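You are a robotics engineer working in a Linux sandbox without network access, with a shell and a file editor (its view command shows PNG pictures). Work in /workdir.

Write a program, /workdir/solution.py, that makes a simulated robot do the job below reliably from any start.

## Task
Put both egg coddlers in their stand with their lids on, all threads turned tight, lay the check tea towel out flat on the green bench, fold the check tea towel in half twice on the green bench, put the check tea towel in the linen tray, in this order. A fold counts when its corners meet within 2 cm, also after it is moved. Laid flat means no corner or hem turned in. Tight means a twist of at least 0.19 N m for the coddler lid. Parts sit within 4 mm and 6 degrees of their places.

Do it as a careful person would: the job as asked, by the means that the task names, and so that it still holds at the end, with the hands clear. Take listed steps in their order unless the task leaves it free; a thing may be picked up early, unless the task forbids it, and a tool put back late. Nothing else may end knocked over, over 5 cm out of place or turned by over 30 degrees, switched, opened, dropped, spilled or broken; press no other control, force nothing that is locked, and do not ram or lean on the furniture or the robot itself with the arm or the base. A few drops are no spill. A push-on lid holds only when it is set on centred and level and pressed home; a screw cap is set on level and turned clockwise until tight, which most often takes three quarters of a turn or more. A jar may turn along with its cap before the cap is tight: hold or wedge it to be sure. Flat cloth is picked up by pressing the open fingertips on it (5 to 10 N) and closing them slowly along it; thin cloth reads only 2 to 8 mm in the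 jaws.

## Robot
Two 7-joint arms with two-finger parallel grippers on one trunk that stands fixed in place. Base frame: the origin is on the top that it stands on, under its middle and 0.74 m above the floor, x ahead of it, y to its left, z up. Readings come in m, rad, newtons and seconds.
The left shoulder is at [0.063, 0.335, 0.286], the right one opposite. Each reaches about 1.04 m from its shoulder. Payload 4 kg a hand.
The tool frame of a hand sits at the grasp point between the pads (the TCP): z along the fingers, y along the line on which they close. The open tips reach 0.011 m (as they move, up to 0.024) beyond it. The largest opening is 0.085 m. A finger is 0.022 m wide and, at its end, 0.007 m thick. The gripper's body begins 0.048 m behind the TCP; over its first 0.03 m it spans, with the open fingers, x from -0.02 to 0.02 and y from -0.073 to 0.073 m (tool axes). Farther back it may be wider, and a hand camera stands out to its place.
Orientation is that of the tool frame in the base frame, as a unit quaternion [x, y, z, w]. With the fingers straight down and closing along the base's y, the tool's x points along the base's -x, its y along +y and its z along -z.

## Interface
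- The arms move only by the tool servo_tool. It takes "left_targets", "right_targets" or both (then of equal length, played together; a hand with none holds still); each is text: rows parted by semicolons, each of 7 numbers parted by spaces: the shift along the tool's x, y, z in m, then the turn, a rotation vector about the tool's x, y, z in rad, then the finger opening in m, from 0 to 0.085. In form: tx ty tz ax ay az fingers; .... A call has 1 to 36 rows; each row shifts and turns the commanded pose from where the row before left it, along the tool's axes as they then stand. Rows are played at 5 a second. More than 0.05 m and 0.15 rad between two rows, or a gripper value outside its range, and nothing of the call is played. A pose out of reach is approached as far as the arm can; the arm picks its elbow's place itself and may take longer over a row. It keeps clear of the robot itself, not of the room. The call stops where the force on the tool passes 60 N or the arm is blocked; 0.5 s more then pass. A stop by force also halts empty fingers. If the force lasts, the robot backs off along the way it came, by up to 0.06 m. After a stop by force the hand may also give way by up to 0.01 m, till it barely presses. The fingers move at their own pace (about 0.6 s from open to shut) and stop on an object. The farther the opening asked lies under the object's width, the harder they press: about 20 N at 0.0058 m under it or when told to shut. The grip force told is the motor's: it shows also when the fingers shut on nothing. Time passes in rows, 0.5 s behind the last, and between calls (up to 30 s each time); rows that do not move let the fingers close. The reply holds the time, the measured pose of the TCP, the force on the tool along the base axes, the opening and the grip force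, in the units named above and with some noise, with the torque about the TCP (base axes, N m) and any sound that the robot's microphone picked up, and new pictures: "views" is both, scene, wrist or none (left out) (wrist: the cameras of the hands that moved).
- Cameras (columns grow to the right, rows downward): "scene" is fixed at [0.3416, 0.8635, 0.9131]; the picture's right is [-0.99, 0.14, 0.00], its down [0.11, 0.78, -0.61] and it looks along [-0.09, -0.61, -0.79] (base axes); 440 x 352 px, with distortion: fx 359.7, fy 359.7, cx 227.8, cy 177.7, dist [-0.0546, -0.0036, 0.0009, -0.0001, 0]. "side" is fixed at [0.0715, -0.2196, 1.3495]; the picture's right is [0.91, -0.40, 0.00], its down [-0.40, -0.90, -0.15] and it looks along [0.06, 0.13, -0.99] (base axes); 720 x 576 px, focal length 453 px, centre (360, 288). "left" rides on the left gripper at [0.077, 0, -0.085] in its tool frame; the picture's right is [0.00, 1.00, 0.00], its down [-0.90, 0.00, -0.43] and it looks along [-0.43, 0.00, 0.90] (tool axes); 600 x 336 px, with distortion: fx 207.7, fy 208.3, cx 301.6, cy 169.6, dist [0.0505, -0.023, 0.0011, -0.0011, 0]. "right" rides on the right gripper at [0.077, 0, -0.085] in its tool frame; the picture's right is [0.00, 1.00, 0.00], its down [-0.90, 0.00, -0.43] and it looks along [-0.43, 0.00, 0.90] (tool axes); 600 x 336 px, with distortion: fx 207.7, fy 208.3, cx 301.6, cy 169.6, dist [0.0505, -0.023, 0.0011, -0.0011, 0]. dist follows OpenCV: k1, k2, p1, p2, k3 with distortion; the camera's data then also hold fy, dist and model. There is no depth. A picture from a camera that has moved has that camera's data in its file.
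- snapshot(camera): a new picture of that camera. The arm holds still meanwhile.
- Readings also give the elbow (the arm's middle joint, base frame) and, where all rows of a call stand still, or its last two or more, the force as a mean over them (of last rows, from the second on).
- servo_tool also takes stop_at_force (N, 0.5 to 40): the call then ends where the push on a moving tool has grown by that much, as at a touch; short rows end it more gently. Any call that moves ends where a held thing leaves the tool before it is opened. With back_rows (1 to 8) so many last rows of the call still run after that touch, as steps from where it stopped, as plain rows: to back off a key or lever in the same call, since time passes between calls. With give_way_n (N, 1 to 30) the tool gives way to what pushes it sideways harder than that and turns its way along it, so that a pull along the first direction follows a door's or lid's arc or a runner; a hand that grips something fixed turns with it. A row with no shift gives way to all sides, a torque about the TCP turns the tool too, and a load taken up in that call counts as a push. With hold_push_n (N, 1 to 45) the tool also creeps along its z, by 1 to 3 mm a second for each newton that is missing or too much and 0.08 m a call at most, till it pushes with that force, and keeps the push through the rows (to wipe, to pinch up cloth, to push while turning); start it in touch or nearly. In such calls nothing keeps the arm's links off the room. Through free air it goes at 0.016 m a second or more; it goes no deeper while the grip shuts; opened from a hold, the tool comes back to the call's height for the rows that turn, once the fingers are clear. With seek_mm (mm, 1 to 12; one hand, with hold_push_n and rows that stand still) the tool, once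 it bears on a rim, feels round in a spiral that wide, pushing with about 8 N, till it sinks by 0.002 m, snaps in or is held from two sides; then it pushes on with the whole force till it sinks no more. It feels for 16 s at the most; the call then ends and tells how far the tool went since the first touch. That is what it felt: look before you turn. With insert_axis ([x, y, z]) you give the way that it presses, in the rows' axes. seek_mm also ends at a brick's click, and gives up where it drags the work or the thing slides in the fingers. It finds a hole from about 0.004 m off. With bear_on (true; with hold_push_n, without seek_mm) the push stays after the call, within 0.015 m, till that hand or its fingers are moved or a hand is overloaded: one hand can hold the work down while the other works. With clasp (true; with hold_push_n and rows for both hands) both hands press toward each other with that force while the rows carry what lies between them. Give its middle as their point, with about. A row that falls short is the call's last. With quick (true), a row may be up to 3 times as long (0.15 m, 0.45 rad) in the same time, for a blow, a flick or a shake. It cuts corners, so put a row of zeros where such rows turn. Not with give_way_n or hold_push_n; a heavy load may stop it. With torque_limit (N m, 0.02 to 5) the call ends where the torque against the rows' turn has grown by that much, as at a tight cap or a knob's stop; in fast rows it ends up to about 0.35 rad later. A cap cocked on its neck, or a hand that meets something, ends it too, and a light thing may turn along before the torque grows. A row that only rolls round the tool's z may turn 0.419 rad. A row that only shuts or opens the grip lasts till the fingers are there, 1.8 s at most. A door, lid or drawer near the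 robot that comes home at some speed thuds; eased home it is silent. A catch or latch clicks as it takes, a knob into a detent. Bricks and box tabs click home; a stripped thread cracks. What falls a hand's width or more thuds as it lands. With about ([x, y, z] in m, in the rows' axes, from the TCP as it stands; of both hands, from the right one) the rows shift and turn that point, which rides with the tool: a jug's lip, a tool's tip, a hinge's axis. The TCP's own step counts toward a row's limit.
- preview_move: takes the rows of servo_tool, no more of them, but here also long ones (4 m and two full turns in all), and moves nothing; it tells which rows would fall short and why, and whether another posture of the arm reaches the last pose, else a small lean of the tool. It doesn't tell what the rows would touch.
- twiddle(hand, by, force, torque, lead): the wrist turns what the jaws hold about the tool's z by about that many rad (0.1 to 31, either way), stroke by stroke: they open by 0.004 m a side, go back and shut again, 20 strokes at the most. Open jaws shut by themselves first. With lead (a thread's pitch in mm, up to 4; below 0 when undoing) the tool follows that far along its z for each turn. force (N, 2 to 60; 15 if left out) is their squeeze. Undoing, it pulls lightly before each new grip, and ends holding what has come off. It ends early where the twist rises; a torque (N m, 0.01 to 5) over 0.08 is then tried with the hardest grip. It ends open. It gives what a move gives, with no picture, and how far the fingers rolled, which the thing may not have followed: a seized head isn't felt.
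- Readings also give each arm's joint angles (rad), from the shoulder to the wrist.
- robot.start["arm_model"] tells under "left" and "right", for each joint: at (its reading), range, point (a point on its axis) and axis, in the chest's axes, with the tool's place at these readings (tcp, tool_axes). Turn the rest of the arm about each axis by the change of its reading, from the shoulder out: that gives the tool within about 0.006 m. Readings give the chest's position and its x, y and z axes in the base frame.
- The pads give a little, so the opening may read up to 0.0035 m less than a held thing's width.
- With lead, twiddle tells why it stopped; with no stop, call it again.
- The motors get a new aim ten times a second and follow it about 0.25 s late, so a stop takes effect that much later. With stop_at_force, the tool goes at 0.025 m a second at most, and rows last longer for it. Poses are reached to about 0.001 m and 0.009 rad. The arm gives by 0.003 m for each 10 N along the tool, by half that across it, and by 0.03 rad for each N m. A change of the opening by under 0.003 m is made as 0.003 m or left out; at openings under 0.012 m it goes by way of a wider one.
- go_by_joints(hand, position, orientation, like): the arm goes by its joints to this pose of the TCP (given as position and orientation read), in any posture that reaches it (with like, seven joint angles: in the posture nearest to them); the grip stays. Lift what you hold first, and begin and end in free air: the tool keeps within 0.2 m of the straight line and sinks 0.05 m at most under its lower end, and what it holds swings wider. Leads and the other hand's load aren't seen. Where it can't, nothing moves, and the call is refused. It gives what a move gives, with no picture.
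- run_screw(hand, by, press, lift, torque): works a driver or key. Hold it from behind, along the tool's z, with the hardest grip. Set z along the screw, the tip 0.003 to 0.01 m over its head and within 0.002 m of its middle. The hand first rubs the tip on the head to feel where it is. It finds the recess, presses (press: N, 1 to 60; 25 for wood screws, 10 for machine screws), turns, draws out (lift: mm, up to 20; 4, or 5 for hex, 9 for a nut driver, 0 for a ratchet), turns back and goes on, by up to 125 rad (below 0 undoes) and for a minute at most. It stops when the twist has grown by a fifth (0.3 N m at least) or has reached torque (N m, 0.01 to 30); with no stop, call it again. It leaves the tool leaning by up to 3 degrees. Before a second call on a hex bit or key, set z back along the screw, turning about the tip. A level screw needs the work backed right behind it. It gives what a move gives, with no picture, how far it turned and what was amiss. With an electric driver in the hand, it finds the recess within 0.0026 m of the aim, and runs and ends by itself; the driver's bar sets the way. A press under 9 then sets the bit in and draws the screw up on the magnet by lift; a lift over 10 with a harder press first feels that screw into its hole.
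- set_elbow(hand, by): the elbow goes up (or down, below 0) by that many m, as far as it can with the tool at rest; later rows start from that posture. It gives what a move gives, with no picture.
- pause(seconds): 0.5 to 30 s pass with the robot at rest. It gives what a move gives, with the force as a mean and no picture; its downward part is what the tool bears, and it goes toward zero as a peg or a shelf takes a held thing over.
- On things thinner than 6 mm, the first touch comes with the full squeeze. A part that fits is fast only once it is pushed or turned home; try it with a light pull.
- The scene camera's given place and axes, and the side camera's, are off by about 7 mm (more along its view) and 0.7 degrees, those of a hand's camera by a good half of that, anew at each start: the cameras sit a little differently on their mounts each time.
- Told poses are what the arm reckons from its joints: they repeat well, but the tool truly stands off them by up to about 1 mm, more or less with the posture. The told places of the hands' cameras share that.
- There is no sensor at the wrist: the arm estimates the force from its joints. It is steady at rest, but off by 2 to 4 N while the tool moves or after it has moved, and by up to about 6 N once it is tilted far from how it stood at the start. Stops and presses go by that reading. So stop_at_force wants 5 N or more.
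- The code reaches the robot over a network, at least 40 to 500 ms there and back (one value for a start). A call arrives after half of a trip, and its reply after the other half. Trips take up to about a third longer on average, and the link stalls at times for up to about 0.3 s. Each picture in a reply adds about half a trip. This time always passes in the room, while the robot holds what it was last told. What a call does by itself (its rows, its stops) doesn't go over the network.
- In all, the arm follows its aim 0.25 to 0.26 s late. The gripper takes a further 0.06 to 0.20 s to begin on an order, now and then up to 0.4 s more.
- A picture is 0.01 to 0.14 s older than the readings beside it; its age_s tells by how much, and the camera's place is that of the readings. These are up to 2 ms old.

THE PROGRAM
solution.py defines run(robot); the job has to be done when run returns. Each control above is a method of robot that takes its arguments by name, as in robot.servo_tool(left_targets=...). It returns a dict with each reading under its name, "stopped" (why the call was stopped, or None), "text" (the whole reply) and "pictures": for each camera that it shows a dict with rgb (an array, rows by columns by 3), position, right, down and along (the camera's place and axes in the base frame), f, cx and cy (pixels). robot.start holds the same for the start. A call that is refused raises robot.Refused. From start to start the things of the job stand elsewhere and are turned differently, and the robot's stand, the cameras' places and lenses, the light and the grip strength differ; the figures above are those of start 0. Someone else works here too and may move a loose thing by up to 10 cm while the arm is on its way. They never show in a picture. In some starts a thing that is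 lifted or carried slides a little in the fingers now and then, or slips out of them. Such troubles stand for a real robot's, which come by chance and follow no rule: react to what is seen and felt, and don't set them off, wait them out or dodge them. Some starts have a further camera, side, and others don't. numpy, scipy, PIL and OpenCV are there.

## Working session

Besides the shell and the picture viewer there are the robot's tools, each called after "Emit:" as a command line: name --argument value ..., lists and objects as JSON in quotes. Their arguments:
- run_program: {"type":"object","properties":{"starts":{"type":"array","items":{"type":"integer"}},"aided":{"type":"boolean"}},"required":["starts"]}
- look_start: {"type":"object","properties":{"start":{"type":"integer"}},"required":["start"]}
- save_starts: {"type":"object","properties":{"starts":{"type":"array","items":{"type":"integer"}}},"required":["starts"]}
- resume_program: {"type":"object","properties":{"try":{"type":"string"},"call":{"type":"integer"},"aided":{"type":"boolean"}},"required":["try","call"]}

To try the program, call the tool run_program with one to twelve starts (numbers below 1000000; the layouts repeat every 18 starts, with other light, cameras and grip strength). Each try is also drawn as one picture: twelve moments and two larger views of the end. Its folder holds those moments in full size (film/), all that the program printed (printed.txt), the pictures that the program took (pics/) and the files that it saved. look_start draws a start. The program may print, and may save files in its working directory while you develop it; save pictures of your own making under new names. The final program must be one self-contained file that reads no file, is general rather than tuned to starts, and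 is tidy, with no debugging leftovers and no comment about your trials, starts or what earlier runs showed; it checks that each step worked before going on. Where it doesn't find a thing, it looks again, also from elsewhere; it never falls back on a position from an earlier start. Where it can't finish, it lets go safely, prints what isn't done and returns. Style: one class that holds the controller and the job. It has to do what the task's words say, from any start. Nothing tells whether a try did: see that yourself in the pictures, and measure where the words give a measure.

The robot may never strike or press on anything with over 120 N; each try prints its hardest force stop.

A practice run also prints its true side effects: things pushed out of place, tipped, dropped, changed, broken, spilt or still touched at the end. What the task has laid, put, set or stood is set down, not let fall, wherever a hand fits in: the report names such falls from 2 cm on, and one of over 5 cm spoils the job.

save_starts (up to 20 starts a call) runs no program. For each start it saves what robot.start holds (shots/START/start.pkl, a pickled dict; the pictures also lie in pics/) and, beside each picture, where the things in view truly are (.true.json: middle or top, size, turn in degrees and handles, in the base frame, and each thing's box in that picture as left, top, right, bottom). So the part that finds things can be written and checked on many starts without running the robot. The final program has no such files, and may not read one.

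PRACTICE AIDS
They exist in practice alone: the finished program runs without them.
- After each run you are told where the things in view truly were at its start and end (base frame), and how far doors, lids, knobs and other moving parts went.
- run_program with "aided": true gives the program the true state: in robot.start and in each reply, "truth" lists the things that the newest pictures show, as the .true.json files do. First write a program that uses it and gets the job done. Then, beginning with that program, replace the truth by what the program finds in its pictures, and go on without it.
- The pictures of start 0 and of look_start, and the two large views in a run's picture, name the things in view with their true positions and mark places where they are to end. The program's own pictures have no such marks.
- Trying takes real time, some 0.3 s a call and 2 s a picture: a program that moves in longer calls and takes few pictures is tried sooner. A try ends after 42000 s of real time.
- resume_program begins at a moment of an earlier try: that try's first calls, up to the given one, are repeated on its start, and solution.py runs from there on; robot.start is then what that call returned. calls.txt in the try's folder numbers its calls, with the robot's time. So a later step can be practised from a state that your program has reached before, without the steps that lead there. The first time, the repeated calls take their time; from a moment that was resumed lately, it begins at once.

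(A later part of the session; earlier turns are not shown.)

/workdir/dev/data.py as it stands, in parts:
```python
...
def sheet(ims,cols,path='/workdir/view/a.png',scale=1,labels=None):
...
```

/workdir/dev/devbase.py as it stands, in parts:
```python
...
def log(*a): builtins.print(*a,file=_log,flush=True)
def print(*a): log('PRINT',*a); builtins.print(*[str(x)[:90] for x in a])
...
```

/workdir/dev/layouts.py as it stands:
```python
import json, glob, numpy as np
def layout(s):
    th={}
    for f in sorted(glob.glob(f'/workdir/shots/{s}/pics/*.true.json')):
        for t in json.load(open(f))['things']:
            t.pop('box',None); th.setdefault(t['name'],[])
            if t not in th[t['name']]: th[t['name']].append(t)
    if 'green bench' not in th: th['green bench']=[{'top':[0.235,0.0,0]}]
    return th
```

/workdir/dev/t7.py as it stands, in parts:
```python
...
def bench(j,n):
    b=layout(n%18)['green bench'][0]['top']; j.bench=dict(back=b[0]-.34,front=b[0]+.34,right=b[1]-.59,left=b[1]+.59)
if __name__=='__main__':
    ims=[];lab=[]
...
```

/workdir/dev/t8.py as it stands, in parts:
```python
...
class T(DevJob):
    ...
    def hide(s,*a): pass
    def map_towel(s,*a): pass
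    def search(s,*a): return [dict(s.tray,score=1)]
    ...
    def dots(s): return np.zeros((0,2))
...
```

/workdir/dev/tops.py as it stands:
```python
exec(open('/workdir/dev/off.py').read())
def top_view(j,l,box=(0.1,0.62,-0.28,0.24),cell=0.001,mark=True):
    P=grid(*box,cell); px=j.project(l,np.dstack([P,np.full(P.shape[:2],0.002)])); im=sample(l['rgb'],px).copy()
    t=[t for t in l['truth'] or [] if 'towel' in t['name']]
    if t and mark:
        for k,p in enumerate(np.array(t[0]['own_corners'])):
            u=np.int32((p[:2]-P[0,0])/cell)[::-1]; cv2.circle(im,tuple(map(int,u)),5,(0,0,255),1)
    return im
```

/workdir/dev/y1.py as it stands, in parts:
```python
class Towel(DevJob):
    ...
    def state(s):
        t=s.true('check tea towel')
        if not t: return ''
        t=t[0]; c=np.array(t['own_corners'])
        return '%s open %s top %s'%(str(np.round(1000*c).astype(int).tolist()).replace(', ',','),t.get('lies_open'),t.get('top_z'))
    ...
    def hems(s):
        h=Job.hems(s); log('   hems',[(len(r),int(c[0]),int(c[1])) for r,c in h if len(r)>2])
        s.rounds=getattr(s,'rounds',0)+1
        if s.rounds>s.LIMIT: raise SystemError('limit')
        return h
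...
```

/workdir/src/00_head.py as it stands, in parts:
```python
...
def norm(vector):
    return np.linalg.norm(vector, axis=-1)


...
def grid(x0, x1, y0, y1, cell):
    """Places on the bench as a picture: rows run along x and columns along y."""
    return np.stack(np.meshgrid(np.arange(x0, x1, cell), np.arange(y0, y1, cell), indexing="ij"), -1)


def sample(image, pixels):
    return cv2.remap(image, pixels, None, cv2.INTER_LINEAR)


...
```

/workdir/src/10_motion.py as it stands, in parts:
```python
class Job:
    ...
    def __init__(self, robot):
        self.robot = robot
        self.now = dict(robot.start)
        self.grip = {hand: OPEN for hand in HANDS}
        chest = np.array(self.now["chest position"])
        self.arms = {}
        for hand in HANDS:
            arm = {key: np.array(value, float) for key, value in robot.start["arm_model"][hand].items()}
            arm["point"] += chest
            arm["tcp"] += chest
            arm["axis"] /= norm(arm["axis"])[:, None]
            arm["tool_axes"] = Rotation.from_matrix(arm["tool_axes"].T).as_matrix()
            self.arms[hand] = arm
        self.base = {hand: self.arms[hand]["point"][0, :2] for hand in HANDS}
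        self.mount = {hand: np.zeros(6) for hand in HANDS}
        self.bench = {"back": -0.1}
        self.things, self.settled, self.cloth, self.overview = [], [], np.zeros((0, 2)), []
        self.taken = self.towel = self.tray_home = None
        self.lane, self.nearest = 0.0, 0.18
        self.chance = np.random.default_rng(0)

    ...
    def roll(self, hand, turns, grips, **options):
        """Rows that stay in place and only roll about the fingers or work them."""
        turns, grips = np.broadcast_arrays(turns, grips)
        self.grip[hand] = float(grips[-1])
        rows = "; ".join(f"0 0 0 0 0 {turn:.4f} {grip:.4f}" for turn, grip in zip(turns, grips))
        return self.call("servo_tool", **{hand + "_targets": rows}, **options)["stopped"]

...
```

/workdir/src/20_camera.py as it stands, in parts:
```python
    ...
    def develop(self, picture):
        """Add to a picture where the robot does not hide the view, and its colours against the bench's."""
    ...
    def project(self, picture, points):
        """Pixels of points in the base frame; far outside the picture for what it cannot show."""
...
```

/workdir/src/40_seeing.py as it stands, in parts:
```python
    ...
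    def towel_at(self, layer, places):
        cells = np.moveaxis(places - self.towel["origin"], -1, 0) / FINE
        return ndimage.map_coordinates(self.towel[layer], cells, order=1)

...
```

Emit:
run_program --starts '[18,20,22,23,24,26,45,28,31,32,51,34]' --aided true

```text
start 18: the program ran to its end; ended at 207 s after 79 calls; force stops 0; side effects: none; picture: runs/021_start18/film.png
truly, at the start (base frame, m): coddler stand middle [0.172, 0.228, 0.01], turned -160.0 degrees; egg coddler middle [0.439, 0.31, 0.029], turned 176.0 degrees; egg coddler middle [0.455, 0.396, 0.029], turned 30.0 degrees; coddler lid middle [0.254, 0.41, 0.018], turned -158.0 degrees; coddler lid middle [0.309, 0.297, 0.018], turned 40.0 degrees; check tea towel middle [0.302, -0.044, 0.018], its own corners [[0.331, 0.069, 0.003], [0.247, 0.047, 0.001], [0.262, 0.001, 0.034], [0.377, -0.112, 0.001]], 24% lying open; green bench top [0.235, -0.05, 0.0], turned 90.0 degrees; dry tray top [0.339, -0.406, 0.006], turned 116.0 degrees
truly, at the end (base frame, m): coddler stand middle [0.172, 0.228, 0.01], turned -160.0 degrees; egg coddler middle [0.439, 0.31, 0.029], turned 176.0 degrees; egg coddler middle [0.455, 0.396, 0.029], turned 30.0 degrees; coddler lid middle [0.254, 0.41, 0.018], turned -158.0 degrees; coddler lid middle [0.309, 0.297, 0.018], turned 40.0 degrees; check tea towel middle [0.388, -0.011, 0.004], its own corners [[0.54, 0.188, 0.013], [0.231, 0.177, 0.001], [0.268, -0.152, 0.016], [0.518, -0.073, 0.004]], 76% lying open; green bench top [0.235, -0.05, 0.0], turned 90.0 degrees; dry tray top [0.339, -0.406, 0.006], turned 116.0 degrees
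FAILED                         ~~~~~~~~~^^
  File "solution.py", line 1577, in hems
    if s.rounds>s.LIMIT: raise SystemError('limit')
                         ^^^^^^^^^^^^^^^^^^^^^^^^^^
SystemError: limit

start 20: the program ran to its end; ended at 207 s after 88 calls; force stops 0; side effects: none; picture: runs/021_start20/film.png
truly, at the start (base frame, m): coddler stand middle [0.307, 0.481, 0.01], turned -20.0 degrees; egg coddler middle [0.391, 0.266, 0.029], turned -140.0 degrees; egg coddler middle [0.18, 0.189, 0.029], turned 110.0 degrees; coddler lid middle [0.157, 0.433, 0.018], turned 180.0 degrees; coddler lid middle [0.469, 0.365, 0.018], turned -25.0 degrees; check tea towel middle [0.323, 0.003, 0.02], its own corners [[0.321, 0.119, 0.005], [0.256, 0.06, 0.001], [0.232, -0.005, 0.001], [0.424, -0.074, 0.001]], 23% lying open; green bench top [0.185, 0.0, 0.0], turned 90.0 degrees; dry tray top [0.289, -0.333, 0.006], turned 91.0 degrees; linen tray middle [0.289, -0.333, 0.015], turned 91.0 degrees
truly, at the end (base frame, m): coddler stand middle [0.307, 0.481, 0.01], turned -20.0 degrees; egg coddler middle [0.391, 0.266, 0.029], turned -140.0 degrees; egg coddler middle [0.18, 0.189, 0.029], turned 110.0 degrees; coddler lid middle [0.157, 0.433, 0.018], turned 180.0 degrees; coddler lid middle [0.469, 0.365, 0.018], turned -25.0 degrees; check tea towel middle [0.279, 0.003, 0.008], its own corners [[0.263, 0.046, 0.02], [0.449, 0.029, 0.008], [0.187, -0.167, 0.003], [0.275, -0.139, 0.01]], 43% lying open; green bench top [0.185, 0.0, 0.0], turned 90.0 degrees; dry tray top [0.377, -0.447, 0.006], turned 90.0 degrees
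FAILED                         ~~~~~~~~~^^
  File "solution.py", line 1577, in hems
    if s.rounds>s.LIMIT: raise SystemError('limit')
                         ^^^^^^^^^^^^^^^^^^^^^^^^^^
SystemError: limit

start 22: the program ran to its end; ended at 226 s after 86 calls; force stops 0; side effects: none; picture: runs/021_start22/film.png
truly, at the start (base frame, m): coddler stand middle [0.195, 0.207, 0.01], turned -172.0 degrees; egg coddler middle [0.18, 0.351, 0.029], turned 177.0 degrees; egg coddler middle [0.37, 0.184, 0.029], turned -168.0 degrees; coddler lid middle [0.342, 0.434, 0.018], turned -128.0 degrees; coddler lid middle [0.432, 0.357, 0.018], turned -94.0 degrees; check tea towel middle [0.278, -0.114, 0.018], its own corners [[0.336, -0.007, 0.002], [0.25, 0.0, 0.001], [0.272, -0.075, 0.041], [0.369, -0.23, 0.001]], 26% lying open; green bench top [0.185, -0.05, 0.0], turned 90.0 degrees; dry tray top [0.335, -0.413, 0.006], turned 78.0 degrees
truly, at the end (base frame, m): coddler stand middle [0.175, 0.144, 0.01], turned -171.0 degrees; egg coddler middle [0.18, 0.351, 0.029], turned 177.0 degrees; egg coddler middle [0.37, 0.184, 0.029], turned -168.0 degrees; coddler lid middle [0.342, 0.434, 0.018], turned -128.0 degrees; coddler lid middle [0.432, 0.357, 0.018], turned -94.0 degrees; check tea towel middle [0.325, -0.118, 0.003], its own corners [[0.153, 0.06, 0.014], [0.461, 0.067, 0.001], [0.515, -0.266, 0.001], [0.354, -0.144, 0.019]], 74% lying open; green bench top [0.185, -0.05, 0.0], turned 90.0 degrees; dry tray top [0.378, -0.478, 0.006], turned 90.0 degrees
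FAILED                         ~~~~~~~~~^^
  File "solution.py", line 1577, in hems
    if s.rounds>s.LIMIT: raise SystemError('limit')
                         ^^^^^^^^^^^^^^^^^^^^^^^^^^
SystemError: limit

start 23: the program ran to its end; ended at 84 s after 43 calls; force stops 0; side effects: none; picture: runs/021_start23/film.png
truly, at the start (base frame, m): coddler stand middle [0.173, 0.091, 0.01], turned -104.0 degrees; egg coddler middle [0.389, 0.238, 0.029], turned 61.0 degrees; egg coddler middle [0.228, 0.263, 0.029], turned 68.0 degrees; coddler lid middle [0.454, 0.36, 0.018], turned 57.0 degrees; coddler lid middle [0.311, 0.5, 0.018], turned -93.0 degrees; check tea towel middle [0.309, -0.007, 0.02], its own corners [[0.371, 0.093, 0.003], [0.292, 0.107, 0.001], [0.278, 0.037, 0.049], [0.388, -0.133, 0.001]], 26% lying open; green bench top [0.235, 0.0, 0.0], turned 90.0 degrees; dry tray top [0.399, -0.305, 0.006], turned 78.0 degrees; linen tray middle [0.399, -0.305, 0.015], turned 78.0 degrees
truly, at the end (base frame, m): coddler stand middle [0.173, 0.091, 0.01], turned -104.0 degrees; egg coddler middle [0.389, 0.238, 0.029], turned 61.0 degrees; egg coddler middle [0.228, 0.263, 0.029], turned 68.0 degrees; coddler lid middle [0.454, 0.36, 0.018], turned 57.0 degrees; coddler lid middle [0.311, 0.5, 0.018], turned -93.0 degrees; check tea towel middle [0.309, -0.007, 0.02], its own corners [[0.371, 0.093, 0.003], [0.292, 0.107, 0.001], [0.278, 0.037, 0.049], [0.388, -0.133, 0.001]], 26% lying open; dry tray top [0.429, -0.518, 0.006], turned 90.0 degrees; linen tray middle [0.429, -0.518, 0.015], turned 90.0 degrees
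FAILED round(1),s.errors([t]),u and (u[0]['yaw']+180)%180-90); return t
  File "solution.py", line 1268, in see_tray
    raise RuntimeError("the tray cannot be found")
RuntimeError: the tray cannot be found

start 24: the program ran to its end; ended at 242 s after 94 calls; force stops 0; side effects: none; picture: runs/021_start24/film.png
truly, at the start (base frame, m): coddler stand middle [0.388, 0.156, 0.01], turned -58.0 degrees; egg coddler middle [0.222, 0.311, 0.029], turned -88.0 degrees; egg coddler middle [0.329, 0.336, 0.029], turned 21.0 degrees; coddler lid middle [0.442, 0.28, 0.018], turned -55.0 degrees; coddler lid middle [0.448, 0.433, 0.018], turned -32.0 degrees; check tea towel middle [0.382, -0.102, 0.018], its own corners [[0.45, -0.004, 0.01], [0.367, 0.015, 0.001], [0.339, -0.024, 0.001], [0.396, -0.266, 0.001]], 27% lying open; green bench top [0.235, -0.05, 0.0], turned 90.0 degrees; dry tray top [0.391, -0.386, 0.006], turned 62.0 degrees
truly, at the end (base frame, m): coddler stand middle [0.388, 0.156, 0.01], turned -58.0 degrees; egg coddler middle [0.222, 0.311, 0.029], turned -88.0 degrees; egg coddler middle [0.329, 0.336, 0.029], turned 21.0 degrees; coddler lid middle [0.442, 0.28, 0.018], turned -55.0 degrees; coddler lid middle [0.448, 0.433, 0.018], turned -32.0 degrees; check tea towel middle [0.301, -0.062, 0.003], its own corners [[0.437, -0.276, 0.001], [0.188, -0.245, 0.017], [0.261, 0.092, 0.001], [0.457, 0.009, 0.003]], 73% lying open; green bench top [0.235, -0.05, 0.0], turned 90.0 degrees; dry tray top [0.429, -0.512, 0.006], turned 90.0 degrees
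FAILED                         ~~~~~~~~~^^
  File "solution.py", line 1577, in hems
    if s.rounds>s.LIMIT: raise SystemError('limit')
                         ^^^^^^^^^^^^^^^^^^^^^^^^^^
SystemError: limit

start 26: the program ran to its end; ended at 227 s after 97 calls; force stops 0; side effects: none; picture: runs/021_start26/film.png
truly, at the start (base frame, m): coddler stand middle [0.251, 0.275, 0.01], turned -127.0 degrees; egg coddler middle [0.326, 0.482, 0.029], turned 47.0 degrees; egg coddler middle [0.178, 0.399, 0.029], turned -104.0 degrees; coddler lid middle [0.496, 0.233, 0.018], turned -57.0 degrees; coddler lid middle [0.399, 0.378, 0.018], turned 52.0 degrees; check tea towel middle [0.371, 0.056, 0.017], its own corners [[0.386, 0.178, 0.003], [0.307, 0.142, 0.001], [0.237, 0.003, 0.003], [0.506, -0.045, 0.001]], 31% lying open; green bench top [0.235, 0.05, 0.0], turned 90.0 degrees; dry tray top [0.313, -0.266, 0.006], turned 75.0 degrees; linen tray middle [0.313, -0.266, 0.015], turned 75.0 degrees
truly, at the end (base frame, m): coddler stand middle [0.251, 0.275, 0.01], turned -127.0 degrees; egg coddler middle [0.326, 0.482, 0.029], turned 47.0 degrees; egg coddler middle [0.178, 0.399, 0.029], turned -104.0 degrees; coddler lid middle [0.496, 0.233, 0.018], turned -57.0 degrees; coddler lid middle [0.399, 0.378, 0.018], turned 52.0 degrees; check tea towel middle [0.322, -0.011, 0.002], its own corners [[0.214, -0.051, 0.001], [0.499, -0.175, 0.001], [0.462, 0.202, 0.001], [0.156, 0.168, 0.001]], 81% lying open; green bench top [0.235, 0.05, 0.0], turned 90.0 degrees; dry tray top [0.426, -0.407, 0.006], turned 90.0 degrees
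FAILED                         ~~~~~~~~~^^
  File "solution.py", line 1577, in hems
    if s.rounds>s.LIMIT: raise SystemError('limit')
                         ^^^^^^^^^^^^^^^^^^^^^^^^^^
SystemError: limit

start 45: the program ran to its end; ended at 256 s after 98 calls; force stops 0; side effects: none; picture: runs/021_start45/film.png
truly, at the start (base frame, m): coddler stand middle [0.445, 0.294, 0.01], turned -162.0 degrees; egg coddler middle [0.21, 0.293, 0.029], turned 111.0 degrees; egg coddler middle [0.315, 0.312, 0.029], turned -66.0 degrees; coddler lid middle [0.388, 0.481, 0.018], turned -75.0 degrees; coddler lid middle [0.205, 0.513, 0.018], turned -36.0 degrees; check tea towel middle [0.325, 0.011, 0.02], its own corners [[0.392, 0.099, 0.005], [0.311, 0.126, 0.001], [0.293, 0.044, 0.052], [0.392, -0.085, 0.001]], 25% lying open; green bench top [0.235, 0.0, 0.0], turned 90.0 degrees; dry tray top [0.378, -0.295, 0.006], turned 89.0 degrees; linen tray middle [0.378, -0.295, 0.015], turned 89.0 degrees
truly, at the end (base frame, m): coddler stand middle [0.445, 0.294, 0.01], turned -162.0 degrees; egg coddler middle [0.21, 0.293, 0.029], turned 111.0 degrees; egg coddler middle [0.315, 0.312, 0.029], turned -66.0 degrees; coddler lid middle [0.388, 0.481, 0.018], turned -75.0 degrees; coddler lid middle [0.205, 0.513, 0.018], turned -36.0 degrees; check tea towel middle [0.296, 0.043, 0.003], its own corners [[0.44, -0.171, 0.001], [0.196, -0.159, 0.009], [0.252, 0.224, 0.002], [0.455, 0.222, 0.001]], 81% lying open; green bench top [0.235, 0.0, 0.0], turned 90.0 degrees; dry tray top [0.43, -0.387, 0.006], turned 90.0 degrees
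FAILED                         ~~~~~~~~~^^
  File "solution.py", line 1577, in hems
    if s.rounds>s.LIMIT: raise SystemError('limit')
                         ^^^^^^^^^^^^^^^^^^^^^^^^^^
SystemError: limit

start 28: the program ran to its end; ended at 274 s after 95 calls; force stops 0; side effects: none; picture: runs/021_start28/film.png
truly, at the start (base frame, m): coddler stand middle [0.149, 0.109, 0.01], turned -48.0 degrees; egg coddler middle [0.376, 0.311, 0.029], turned 159.0 degrees; egg coddler middle [0.23, 0.337, 0.029], turned -177.0 degrees; coddler lid middle [0.349, 0.192, 0.018], turned -161.0 degrees; coddler lid middle [0.398, 0.428, 0.018], turned 79.0 degrees; check tea towel middle [0.309, -0.013, 0.017], its own corners [[0.391, 0.074, 0.005], [0.307, 0.096, 0.001], [0.277, 0.044, 0.022], [0.369, -0.128, 0.001]], 27% lying open; green bench top [0.235, -0.05, 0.0], turned 90.0 degrees; dry tray top [0.301, -0.405, 0.006], turned 110.0 degrees
truly, at the end (base frame, m): coddler stand middle [0.149, 0.109, 0.01], turned -48.0 degrees; egg coddler middle [0.376, 0.311, 0.029], turned 159.0 degrees; egg coddler middle [0.23, 0.337, 0.029], turned -177.0 degrees; coddler lid middle [0.349, 0.192, 0.018], turned -161.0 degrees; coddler lid middle [0.398, 0.428, 0.018], turned 79.0 degrees; check tea towel middle [0.332, -0.029, 0.007], its own corners [[0.428, -0.158, 0.002], [0.341, -0.193, 0.007], [0.505, 0.114, 0.007], [0.38, 0.045, 0.015]], 44% lying open; green bench top [0.235, -0.05, 0.0], turned 90.0 degrees; dry tray top [0.424, -0.447, 0.006], turned 91.0 degrees
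FAILED                         ~~~~~~~~~^^
  File "solution.py", line 1577, in hems
    if s.rounds>s.LIMIT: raise SystemError('limit')
                         ^^^^^^^^^^^^^^^^^^^^^^^^^^
SystemError: limit

start 31: the program ran to its end; ended at 77 s after 40 calls; force stops 0; side effects: none; picture: runs/021_start31/film.png
truly, at the start (base frame, m): coddler stand middle [0.338, 0.19, 0.01], turned 159.0 degrees; egg coddler middle [0.204, 0.492, 0.029], turned 26.0 degrees; egg coddler middle [0.203, 0.406, 0.029], turned 88.0 degrees; coddler lid middle [0.386, 0.402, 0.018], turned -138.0 degrees; coddler lid middle [0.176, 0.218, 0.018], turned -93.0 degrees; check tea towel middle [0.339, -0.028, 0.019], its own corners [[0.393, 0.067, 0.006], [0.308, 0.068, 0.001], [0.338, -0.05, 0.066], [0.446, -0.109, 0.004]], 25% lying open; green bench top [0.235, 0.0, 0.0], turned 90.0 degrees; dry tray top [0.347, -0.326, 0.006], turned 75.0 degrees
truly, at the end (base frame, m): coddler stand middle [0.338, 0.19, 0.01], turned 159.0 degrees; egg coddler middle [0.204, 0.492, 0.029], turned 26.0 degrees; egg coddler middle [0.203, 0.406, 0.029], turned 88.0 degrees; coddler lid middle [0.386, 0.402, 0.018], turned -138.0 degrees; coddler lid middle [0.176, 0.218, 0.018], turned -93.0 degrees; check tea towel middle [0.339, -0.028, 0.019], its own corners [[0.393, 0.067, 0.006], [0.308, 0.068, 0.001], [0.338, -0.05, 0.066], [0.446, -0.109, 0.004]], 25% lying open; green bench top [0.235, 0.0, 0.0], turned 90.0 degrees; dry tray top [0.421, -0.492, 0.006], turned 90.0 degrees; linen tray middle [0.421, -0.492, 0.015], turned 90.0 degrees
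FAILED round(1),s.errors([t]),u and (u[0]['yaw']+180)%180-90); return t
  File "solution.py", line 1268, in see_tray
    raise RuntimeError("the tray cannot be found")
RuntimeError: the tray cannot be found

start 32: the program ran to its end; ended at 184 s after 78 calls; force stops 0; side effects: none; picture: runs/021_start32/film.png
truly, at the start (base frame, m): coddler stand middle [0.335, 0.437, 0.01], turned 76.0 degrees; egg coddler middle [0.257, 0.552, 0.029], turned 33.0 degrees; egg coddler middle [-0.009, 0.559, 0.029], turned -120.0 degrees; coddler lid middle [0.352, 0.695, 0.018], turned 175.0 degrees; coddler lid middle [0.083, 0.68, 0.018], turned 138.0 degrees; check tea towel middle [0.232, 0.213, 0.021], its own corners [[0.304, 0.303, 0.003], [0.213, 0.316, 0.001], [0.193, 0.248, 0.053], [0.327, 0.124, 0.002]], 25% lying open; green bench top [0.135, 0.2, 0.0], turned 90.0 degrees; dry tray top [0.244, -0.099, 0.006], turned 83.0 degrees; linen tray middle [0.244, -0.099, 0.015], turned 83.0 degrees
truly, at the end (base frame, m): coddler stand middle [0.335, 0.437, 0.01], turned 76.0 degrees; egg coddler middle [0.257, 0.552, 0.029], turned 33.0 degrees; egg coddler middle [-0.009, 0.559, 0.029], turned -120.0 degrees; coddler lid middle [0.352, 0.695, 0.018], turned 175.0 degrees; coddler lid middle [0.083, 0.68, 0.018], turned 138.0 degrees; check tea towel middle [0.24, 0.026, 0.003], its own corners [[0.195, 0.215, 0.007], [0.345, 0.229, 0.001], [0.326, -0.198, 0.009], [0.288, -0.166, 0.003]], 56% lying open; green bench top [0.135, 0.2, 0.0], turned 90.0 degrees; dry tray top [0.326, -0.323, 0.006], turned 90.0 degrees
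FAILED                         ~~~~~~~~~^^
  File "solution.py", line 1577, in hems
    if s.rounds>s.LIMIT: raise SystemError('limit')
                         ^^^^^^^^^^^^^^^^^^^^^^^^^^
SystemError: limit

start 51: the program ran to its end; ended at 243 s after 90 calls; force stops 0; side effects: none; picture: runs/021_start51/film.png
truly, at the start (base frame, m): coddler stand middle [0.201, 0.205, 0.01], turned -16.0 degrees; egg coddler middle [0.208, 0.376, 0.029], turned -99.0 degrees; egg coddler middle [0.284, 0.479, 0.029], turned -91.0 degrees; coddler lid middle [0.332, 0.342, 0.018], turned -147.0 degrees; coddler lid middle [0.381, 0.459, 0.018], turned 8.0 degrees; check tea towel middle [0.324, -0.034, 0.02], its own corners [[0.315, 0.077, 0.012], [0.246, 0.032, 0.001], [0.254, -0.006, 0.001], [0.437, -0.108, 0.001]], 23% lying open; green bench top [0.235, 0.0, 0.0], turned 90.0 degrees; dry tray top [0.287, -0.413, 0.006], turned 97.0 degrees
truly, at the end (base frame, m): coddler stand middle [0.201, 0.205, 0.01], turned -16.0 degrees; egg coddler middle [0.208, 0.376, 0.029], turned -99.0 degrees; egg coddler middle [0.284, 0.479, 0.029], turned -91.0 degrees; coddler lid middle [0.332, 0.342, 0.018], turned -147.0 degrees; coddler lid middle [0.381, 0.459, 0.018], turned 8.0 degrees; check tea towel middle [0.291, -0.065, 0.012], its own corners [[0.279, 0.131, 0.039], [0.403, 0.068, 0.001], [0.259, -0.312, 0.01], [0.267, -0.211, 0.003]], 31% lying open; green bench top [0.235, 0.0, 0.0], turned 90.0 degrees; dry tray top [0.427, -0.441, 0.006], turned 90.0 degrees
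FAILED                         ~~~~~~~~~^^
  File "solution.py", line 1577, in hems
    if s.rounds>s.LIMIT: raise SystemError('limit')
                         ^^^^^^^^^^^^^^^^^^^^^^^^^^
SystemError: limit

start 34: the program ran to its end; ended at 249 s after 88 calls; force stops 0; side effects: none; picture: runs/021_start34/film.png
truly, at the start (base frame, m): coddler stand middle [0.036, 0.636, 0.01], turned 49.0 degrees; egg coddler middle [0.408, 0.57, 0.029], turned 75.0 degrees; egg coddler middle [0.185, 0.419, 0.029], turned -87.0 degrees; coddler lid middle [0.262, 0.625, 0.018], turned -167.0 degrees; coddler lid middle [0.358, 0.682, 0.018], turned 110.0 degrees; check tea towel middle [0.259, 0.111, 0.019], its own corners [[0.323, 0.209, 0.006], [0.238, 0.219, 0.001], [0.253, 0.127, 0.056], [0.334, -0.029, 0.001]], 27% lying open; green bench top [0.135, 0.2, 0.0], turned 90.0 degrees; dry tray top [0.294, -0.182, 0.006], turned 97.0 degrees; linen tray middle [0.294, -0.182, 0.015], turned 97.0 degrees
truly, at the end (base frame, m): coddler stand middle [0.036, 0.636, 0.01], turned 49.0 degrees; egg coddler middle [0.408, 0.57, 0.029], turned 75.0 degrees; egg coddler middle [0.185, 0.419, 0.029], turned -87.0 degrees; coddler lid middle [0.262, 0.625, 0.018], turned -167.0 degrees; coddler lid middle [0.358, 0.682, 0.018], turned 110.0 degrees; check tea towel middle [0.316, -0.041, 0.006], its own corners [[0.191, 0.105, 0.001], [0.197, -0.171, 0.001], [0.318, -0.125, 0.001], [0.349, 0.069, 0.001]], 54% lying open; green bench top [0.135, 0.2, 0.0], turned 90.0 degrees; dry tray top [0.328, -0.316, 0.006], turned 90.0 degrees
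FAILED                         ~~~~~~~~~^^
  File "solution.py", line 1577, in hems
    if s.rounds>s.LIMIT: raise SystemError('limit')
                         ^^^^^^^^^^^^^^^^^^^^^^^^^^
SystemError: limit
```

```bash
cd /workdir; cat > dev/v1.py <<'E'
"""sheet of the views of a run: python3 dev/v1.py RUN start..."""
exec(open('/workdir/dev/t7.py').read().split("if __name__")[0])
import re
def views(d):
    st=pickle.load(open(f'/workdir/runs/{d}/state.pkl','rb')); n=int(d.split('start')[1]); j=job(n); j.bench=st['bench']; j.mount=st['mount']; j.settled=st['settled']; j.lane=st['lane']
    txt=open(f'/workdir/runs/{d}/log.txt').read(); out=[]
    parts=re.split(r'VIEW pics (\d+)',txt)
    for k,rest in zip(parts[1::2],parts[2::2]):
        acts=re.findall(r'ACT (\w+ ?\d?)',rest); o=re.search(r'open (\S+)',rest)
        out.append((int(k),'+'.join(a.replace(' ','') for a in acts),o and o.group(1),'sides' in rest))
    def load(k):
        pics=[j.develop(pickle.load(open(f'/workdir/runs/{d}/look%03d.pkl'%i,'rb'))) for i in (k-1,k)]
        for p in pics: j.hide(p,j.settled)
        j.map_towel(pics); return pics
    return j,out,load
def show(j,pics,box=None,cell=0.0018,marks=True):
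    box=box or (j.bench['front']-.45,j.bench['front']+.01,j.lane-.26,j.lane+.26)
    P=grid(*box,cell); ims=[];D=[]
    for l in pics:
        px=j.project(l,np.dstack([P,np.full(P.shape[:2],0.002)])); ims.append(sample(l['rgb'],px)); D.append(norm(P-l['position'][:2])-(sample(l['seen'],px)>0.99))
    im=np.take_along_axis(np.array(ims),np.argmin(D,0)[None,...,None],0)[0].copy(); U=lambda p:tuple(map(int,((p[:2]-P[0,0])/cell)[::-1].round()))
    if not marks: return im
    m=np.uint8(j.towel_at('cloth',P)>0.5); cv2.drawContours(im,cv2.findContours(m,0,1)[0],-1,(0,90,0),1)
    for row,cs in j.hems():
        cv2.polylines(im,[np.int32([U(d) for d in row])],False,(0,0,255),1)
        for d,k in zip(row[[0,-1]],cs):
            if k: cv2.circle(im,U(d),5,(255,255,0),1)
    for d in j.dots(): cv2.circle(im,U(d),1,(0,0,0),-1)
    return im
if __name__=='__main__':
    ims=[];lab=[]
    for n in sys.argv[2:]:
        j,out,load=views(f'{sys.argv[1]}_start{n}')
        for k,a,o,use in out:
            if use: ims.append(show(j,load(k))); lab.append(f'{n} p{k} {o} {a}')
    sheet(ims,5,labels=lab)
E
python3 dev/v1.py 021 18 20 22 24 26; grep -h "^plow\|^friction" runs/021_start{18,20,22,24,26,45,28,32,51,34}/log.txt | tr '\n' ' '; grep -v "room\|calib" runs/021_start18/log.txt | cut -c1-230 | head -50
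```

```text
plow friction plow friction plow friction plow plow plow friction plow
   unwind right
   unwind left
   unwind left
[27] 58s VIEW pics 12 [[331,69,3],[247,47,1],[262,1,34],[377,-112,1]] open 0.24 top 0.055
   tray [ 0.3389 -0.407 ] 25.7 tray [-0.1 -1. ] (0.66) 26.0
lane 2.220446049250313e-16 0.27231272515972405 {'back': np.float64(-0.09899999999999975), 'front': np.float64(0.5810000000000003), 'right': np.float64(-0.6479999999999999), 'left': np.float64(0.5400000000000011)}
[29] 58s VIEW pics 14 [[331,69,3],[247,47,1],[262,1,34],[377,-112,1]] open 0.24 top 0.055
   sides [-0.1708 -0.2    -0.1126 -0.2043] stray 0.0455
   hems []
  ACT shake
   unwind left
   unwind right
[35] 86s pinched [ 0.34   0.036  0.029  1.247 -0.002 -0.006] 0.0048 F[ 1. -1. 11.] [ 0.278 -0.145  0.026  1.253  0.004  0.005] 0.0039 F[ 2. -1. 11.]
  [37] stopped: stopped in row 12 (right hand): the force on the tool changed by as much as was asked; the commanded pose now 
[37] 96s stretched [ 0.431  0.169  0.439  1.568 -0.     0.003] 0.0028 F[ 1. -1.  0.] [ 0.43  -0.168  0.439  1.571  0.004 -0.001] 0.0037 F[3. 3. 2.]
[37] 96s hang [ 0.431  0.169  0.439  1.568 -0.     0.003] 0.0028 F[ 1. -1.  0.] [ 0.43  -0.168  0.439  1.571  0.004 -0.001] 0.0037 F[3. 3. 2.]
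[40] 105s laid [ 0.274  0.16   0.033  1.576 -0.004 -0.004] 0.0028 F[3. 0. 6.] [ 0.272 -0.162  0.03   1.571 -0.007 -0.001] 0.0039 F[2. 2. 1.]
[45] 119s VIEW pics 16 [[335,192,1],[331,179,1],[388,-68,1],[396,-170,1]] open 0.32 top 0.04
   sides [-0.1667 -0.0695 -0.1778 -0.0485] stray 0.0570
   hems [(5, 0, 0)]
  ACT hem 5 (False, False) [ 0.4119 -0.107 ] [0.3606 0.0821]
[48] 128s pinched [ 0.345  0.069  0.027 -1.228  0.003 -0.018] 0.0016 F[ 4.  2. 14.] [ 0.393 -0.104  0.027 -1.402 -0.004 -0.017] 0.0071 F[ 5.  2. 13.]
[50] 134s hang [ 0.43   0.09   0.44  -1.571  0.    -0.   ] 0.0016 F[ 2. -0. -0.] [ 0.43  -0.091  0.44  -1.568 -0.003  0.   ] 0.0016 F[ 1. -1.  1.]
[53] 143s laid [ 0.274  0.091  0.03  -1.576 -0.001  0.004] 0.0016 F[ 2. -0. -1.] [ 0.273 -0.092  0.031 -1.576 -0.004  0.001] 0.0016 F[2. 2. 3.]
[58] 150s VIEW pics 18 [[382,29,12],[593,62,10],[299,-71,5],[494,56,1]] open 0.37 top 0.036
   sides [-0.0167 -0.2601 -0.0106 -0.1623] stray 0.0742
   hems [(3, 0, 0), (3, 0, 0)]
  ACT shake
[61] 166s pinched [ 0.554  0.07   0.027 -2.599 -0.003  0.003] 0.0032 F[-1.  1. 11.] [ 0.298 -0.08   0.027  0.538  0.012 -0.001] 0.0037 F[ 3.  0. 11.]
  [63] stopped: stopped in row 4 (right hand): the force on the tool changed by as much as was asked; the commanded pose now l
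[63] 172s stretched [ 0.43   0.157  0.435 -1.579  0.004 -0.001] 0.0028 F[ 1. -2. -1.] [ 0.432 -0.156  0.437  1.568  0.003  0.011] 0.0037 F[ 4.  1. -1.]
[63] 172s hang [ 0.43   0.157  0.435 -1.579  0.004 -0.001] 0.0028 F[ 1. -2. -1.] [ 0.432 -0.156  0.437  1.568  0.003  0.011] 0.0037 F[ 4.  1. -1.]
[66] 182s laid [ 0.272  0.149  0.029 -1.571  0.001 -0.004] 0.0028 F[ 2. -0.  0.] [ 0.275 -0.152  0.029  1.572 -0.004 -0.004] 0.0037 F[2. 0. 3.]
[71] 189s VIEW pics 20 [[540,196,2],[225,173,1],[269,-150,16],[516,-74,4]] open 0.77 top 0.033
   sides [-0.0179 -0.0738  0.012  -0.0638] stray 0.0309
   hems [(7, 1, 0), (4, 0, 0), (7, 1, 1), (6, 0, 1)]
  ACT hem 6 (False, True) [ 0.5272 -0.0774] [0.5248 0.1701]
[74] 198s pinched [ 0.515  0.179  0.026 -1.499  0.01  -0.007] 0.0023 F[ 3. -0. 13.] [ 0.518 -0.07   0.026  1.445  0.005  0.012] 0.0000 F[ 3.  2. 12.]
[79] 207s VIEW pics 22 [[540,188,13],[231,177,1],[268,-152,16],[518,-73,4]] open 0.76 top 0.032
   sides [ 0.0671 -0.2549  0.0018 -0.0243] stray 0.1688
   hems [(7, 1, 0), (4, 0, 0), (6, 0, 1), (7, 1, 1)]
Traceback (most recent call last):
  File "solution.py", line 1551, in run
    try: job.main()
         ~~~~~~~~^^
  File "solution.py", line 1595, in main
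    s.know(); s.get_ready(); s.do_towel()
                             ~~~~~~~~~~^^
  File "solution.py", line 1497, in do_towel
```

View /workdir/view/a.png

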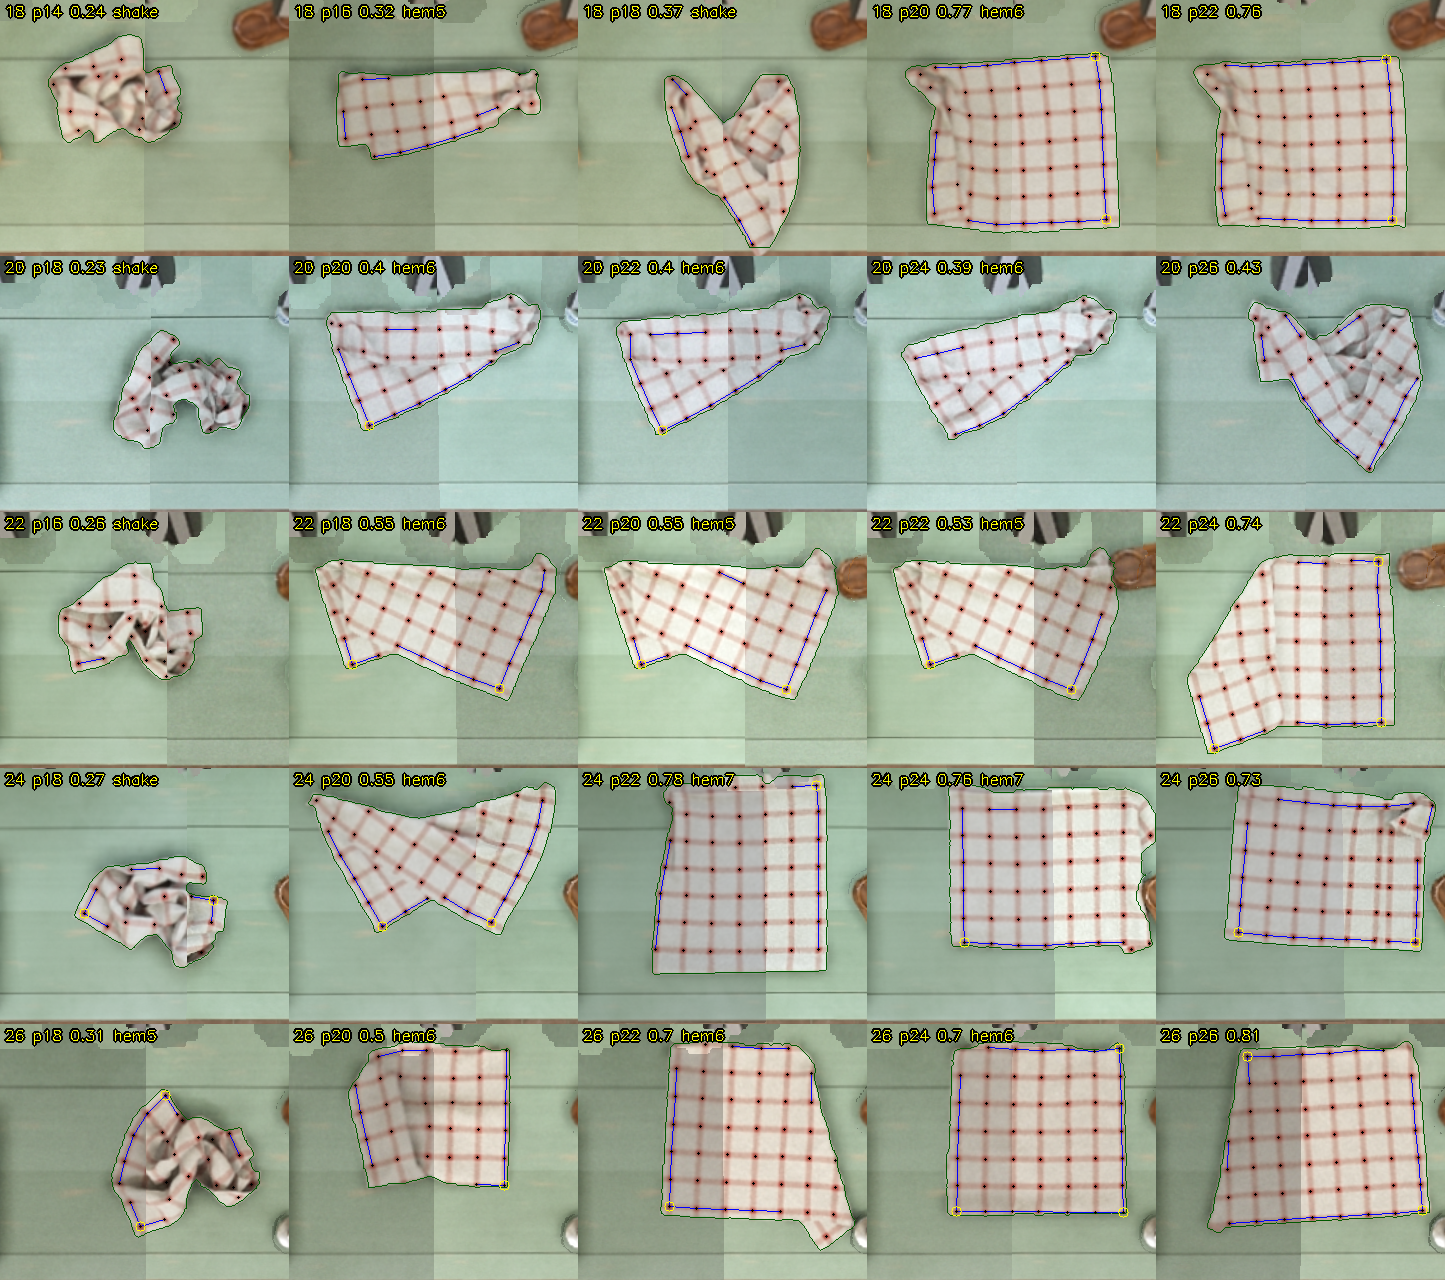

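```bash
cd /workdir && python3 dev/v1.py 021 45 28 32 51 34; for n in 18 20 22 24 26 45 28 32 51 34; do echo "== $n $(head -1 runs/021_start$n/log.txt)"; grep "ACT\|pinched\|hang\|laid\|held thing" runs/021_start$n/log.txt | sed -E 's/\[ *([-0-9.]+) +([-0-9.]+) +([-0-9.]+) +[-0-9.]+ +([-0-9.]+) +([-0-9.]+) *\]//g; s/F\[[^]]*\]//g; s/^\[[0-9]+\] [0-9]+s//; s/\([TF].*//; s/stopped.*held.*/LEFT/; s/0\.00//g' | tr -d '\n' | sed 's/  */ /g; s/ACT/\n /g'; echo; done; python3 - <<'E'
import re,glob,numpy as np,json
for d in sorted(glob.glob('/workdir/runs/021*')):
    C=np.array([json.loads(x) for x in re.findall(r'VIEW pics \d+ (\[\[.*?\]\])',open(d+'/log.txt').read())])
    print(d[-7:],np.linalg.norm(C-np.roll(C,-1,1),axis=2).max(0).round(),end='; ')
E
```

```text
== 18 plow
 
  shake pinched 48 39 [37] stopped: stopped in row 12 (right hand): the force on the tool changed by as much as was asked; the commanded pose now hang 28 37 laid 28 39 
  hem 5 pinched 16 71 hang 16 16 laid 16 16 
  shake pinched 32 37 [63] stopped: stopped in row 4 (right hand): the force on the tool changed by as much as was asked; the commanded pose now l hang 28 37 laid 28 37 
  hem 6 pinched 23 00 
== 20 friction
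 
  shake pinched 66 28 [48] stopped: stopped in row 13 (left hand): the force on the tool changed by as much as was asked; the commanded pose now l hang 63 21 laid 73 21 
  hem 6 pinched 10 28 
  hem 6 pinched 56 28 [68] LEFT 
  hem 6 pinched 80 32 hang 21 28 laid 21 28 
== 22 plow
 
  shake pinched 24 21 hang 24 21 laid 24 21 
  hem 6 pinched 24 00 
  hem 5 pinched 24 10 
  hem 5 pinched 66 77 hang 21 24 laid 21 24 
== 24 friction
 
  shake pinched 24 15 hang 20 15 laid 20 15 
  hem 6 pinched 24 24 hang 24 24 laid 24 24 
  hem 7 pinched 24 24 hang 24 24 laid 24 24 
  hem 7 pinched 24 29 hang 24 29 laid 33 29 
== 26 plow
 
  hem 5 pinched 24 64 hang 24 24 laid 24 24 
  hem 6 pinched 20 24 hang 20 24 laid 20 24 
  hem 6 pinched 24 24 hang 24 24 laid 24 24 
  hem 6 pinched 24 60 hang 24 16 laid 24 16 
== 45 friction
 
  shake pinched 32 24 hang 20 24 laid 20 24 
  hem 6 pinched 32 27 hang 24 27 laid 24 27 
  hem 6 pinched 20 27 hang 20 20 laid 20 20 
  hem 7 pinched 20 27 hang 20 27 laid 20 27 
== 28 plow
 
  shake pinched 36 81 [49] LEFT hang 05 21 laid 05 21 
  shake pinched 00 0.0120 
  shake pinched 39 47 [73] LEFT hang 00 47 laid 00 47 
  shake pinched 73 44 [87] stopped: stopped in row 7 (left hand): the force on the tool changed by as much as was asked; the commanded pose now li hang 23 31 laid 29 31 
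== 32 plow
 
  hem 4 
  shake pinched 44 44 [45] stopped: stopped in row 15 (right hand): the force on the tool changed by as much as was asked; the commanded pose now hang 32 20 laid 32 20 
  hem 9 
  turn pinched 00 16 
  hem 9 
  turn pinched 00 20 
  hem 9 
  turn pinched 00 20 
== 51 plow
 
  shake pinched 44 04 
  shake pinched 32 48 [54] stopped: stopped in row 10 (right hand): the force on the tool changed by as much as was asked; the commanded pose now hang 32 20 laid 32 20 
  shake pinched 84 20 hang 60 20 laid 60 20 
  shake pinched 52 32 hang 48 28 laid 48 28 
== 34 friction
 
  shake pinched 92 36 hang 92 24 laid 88 24 
  hem 5 pinched 00 44 
  hem 5 pinched 00 44 
  hem 5 pinched 28 44 hang 28 24 laid 28 28 
start18 [316. 331. 262. 367.]; start20 [187. 339. 204. 366.]; start22 [308. 406. 203. 325.]; start23 [ 80.  86. 208. 227.]; start24 [302. 409. 314. 424.]; start26 [314. 379. 308. 294.]; start28 [106. 348. 196. 209.]; start31 [ 85. 138. 138. 184.]; start32 [153. 433. 190. 394.]; start34 [276. 429. 196. 355.]; start45 [310. 400. 314. 402.]; start51 [144. 424. 210. 344.]; 
```

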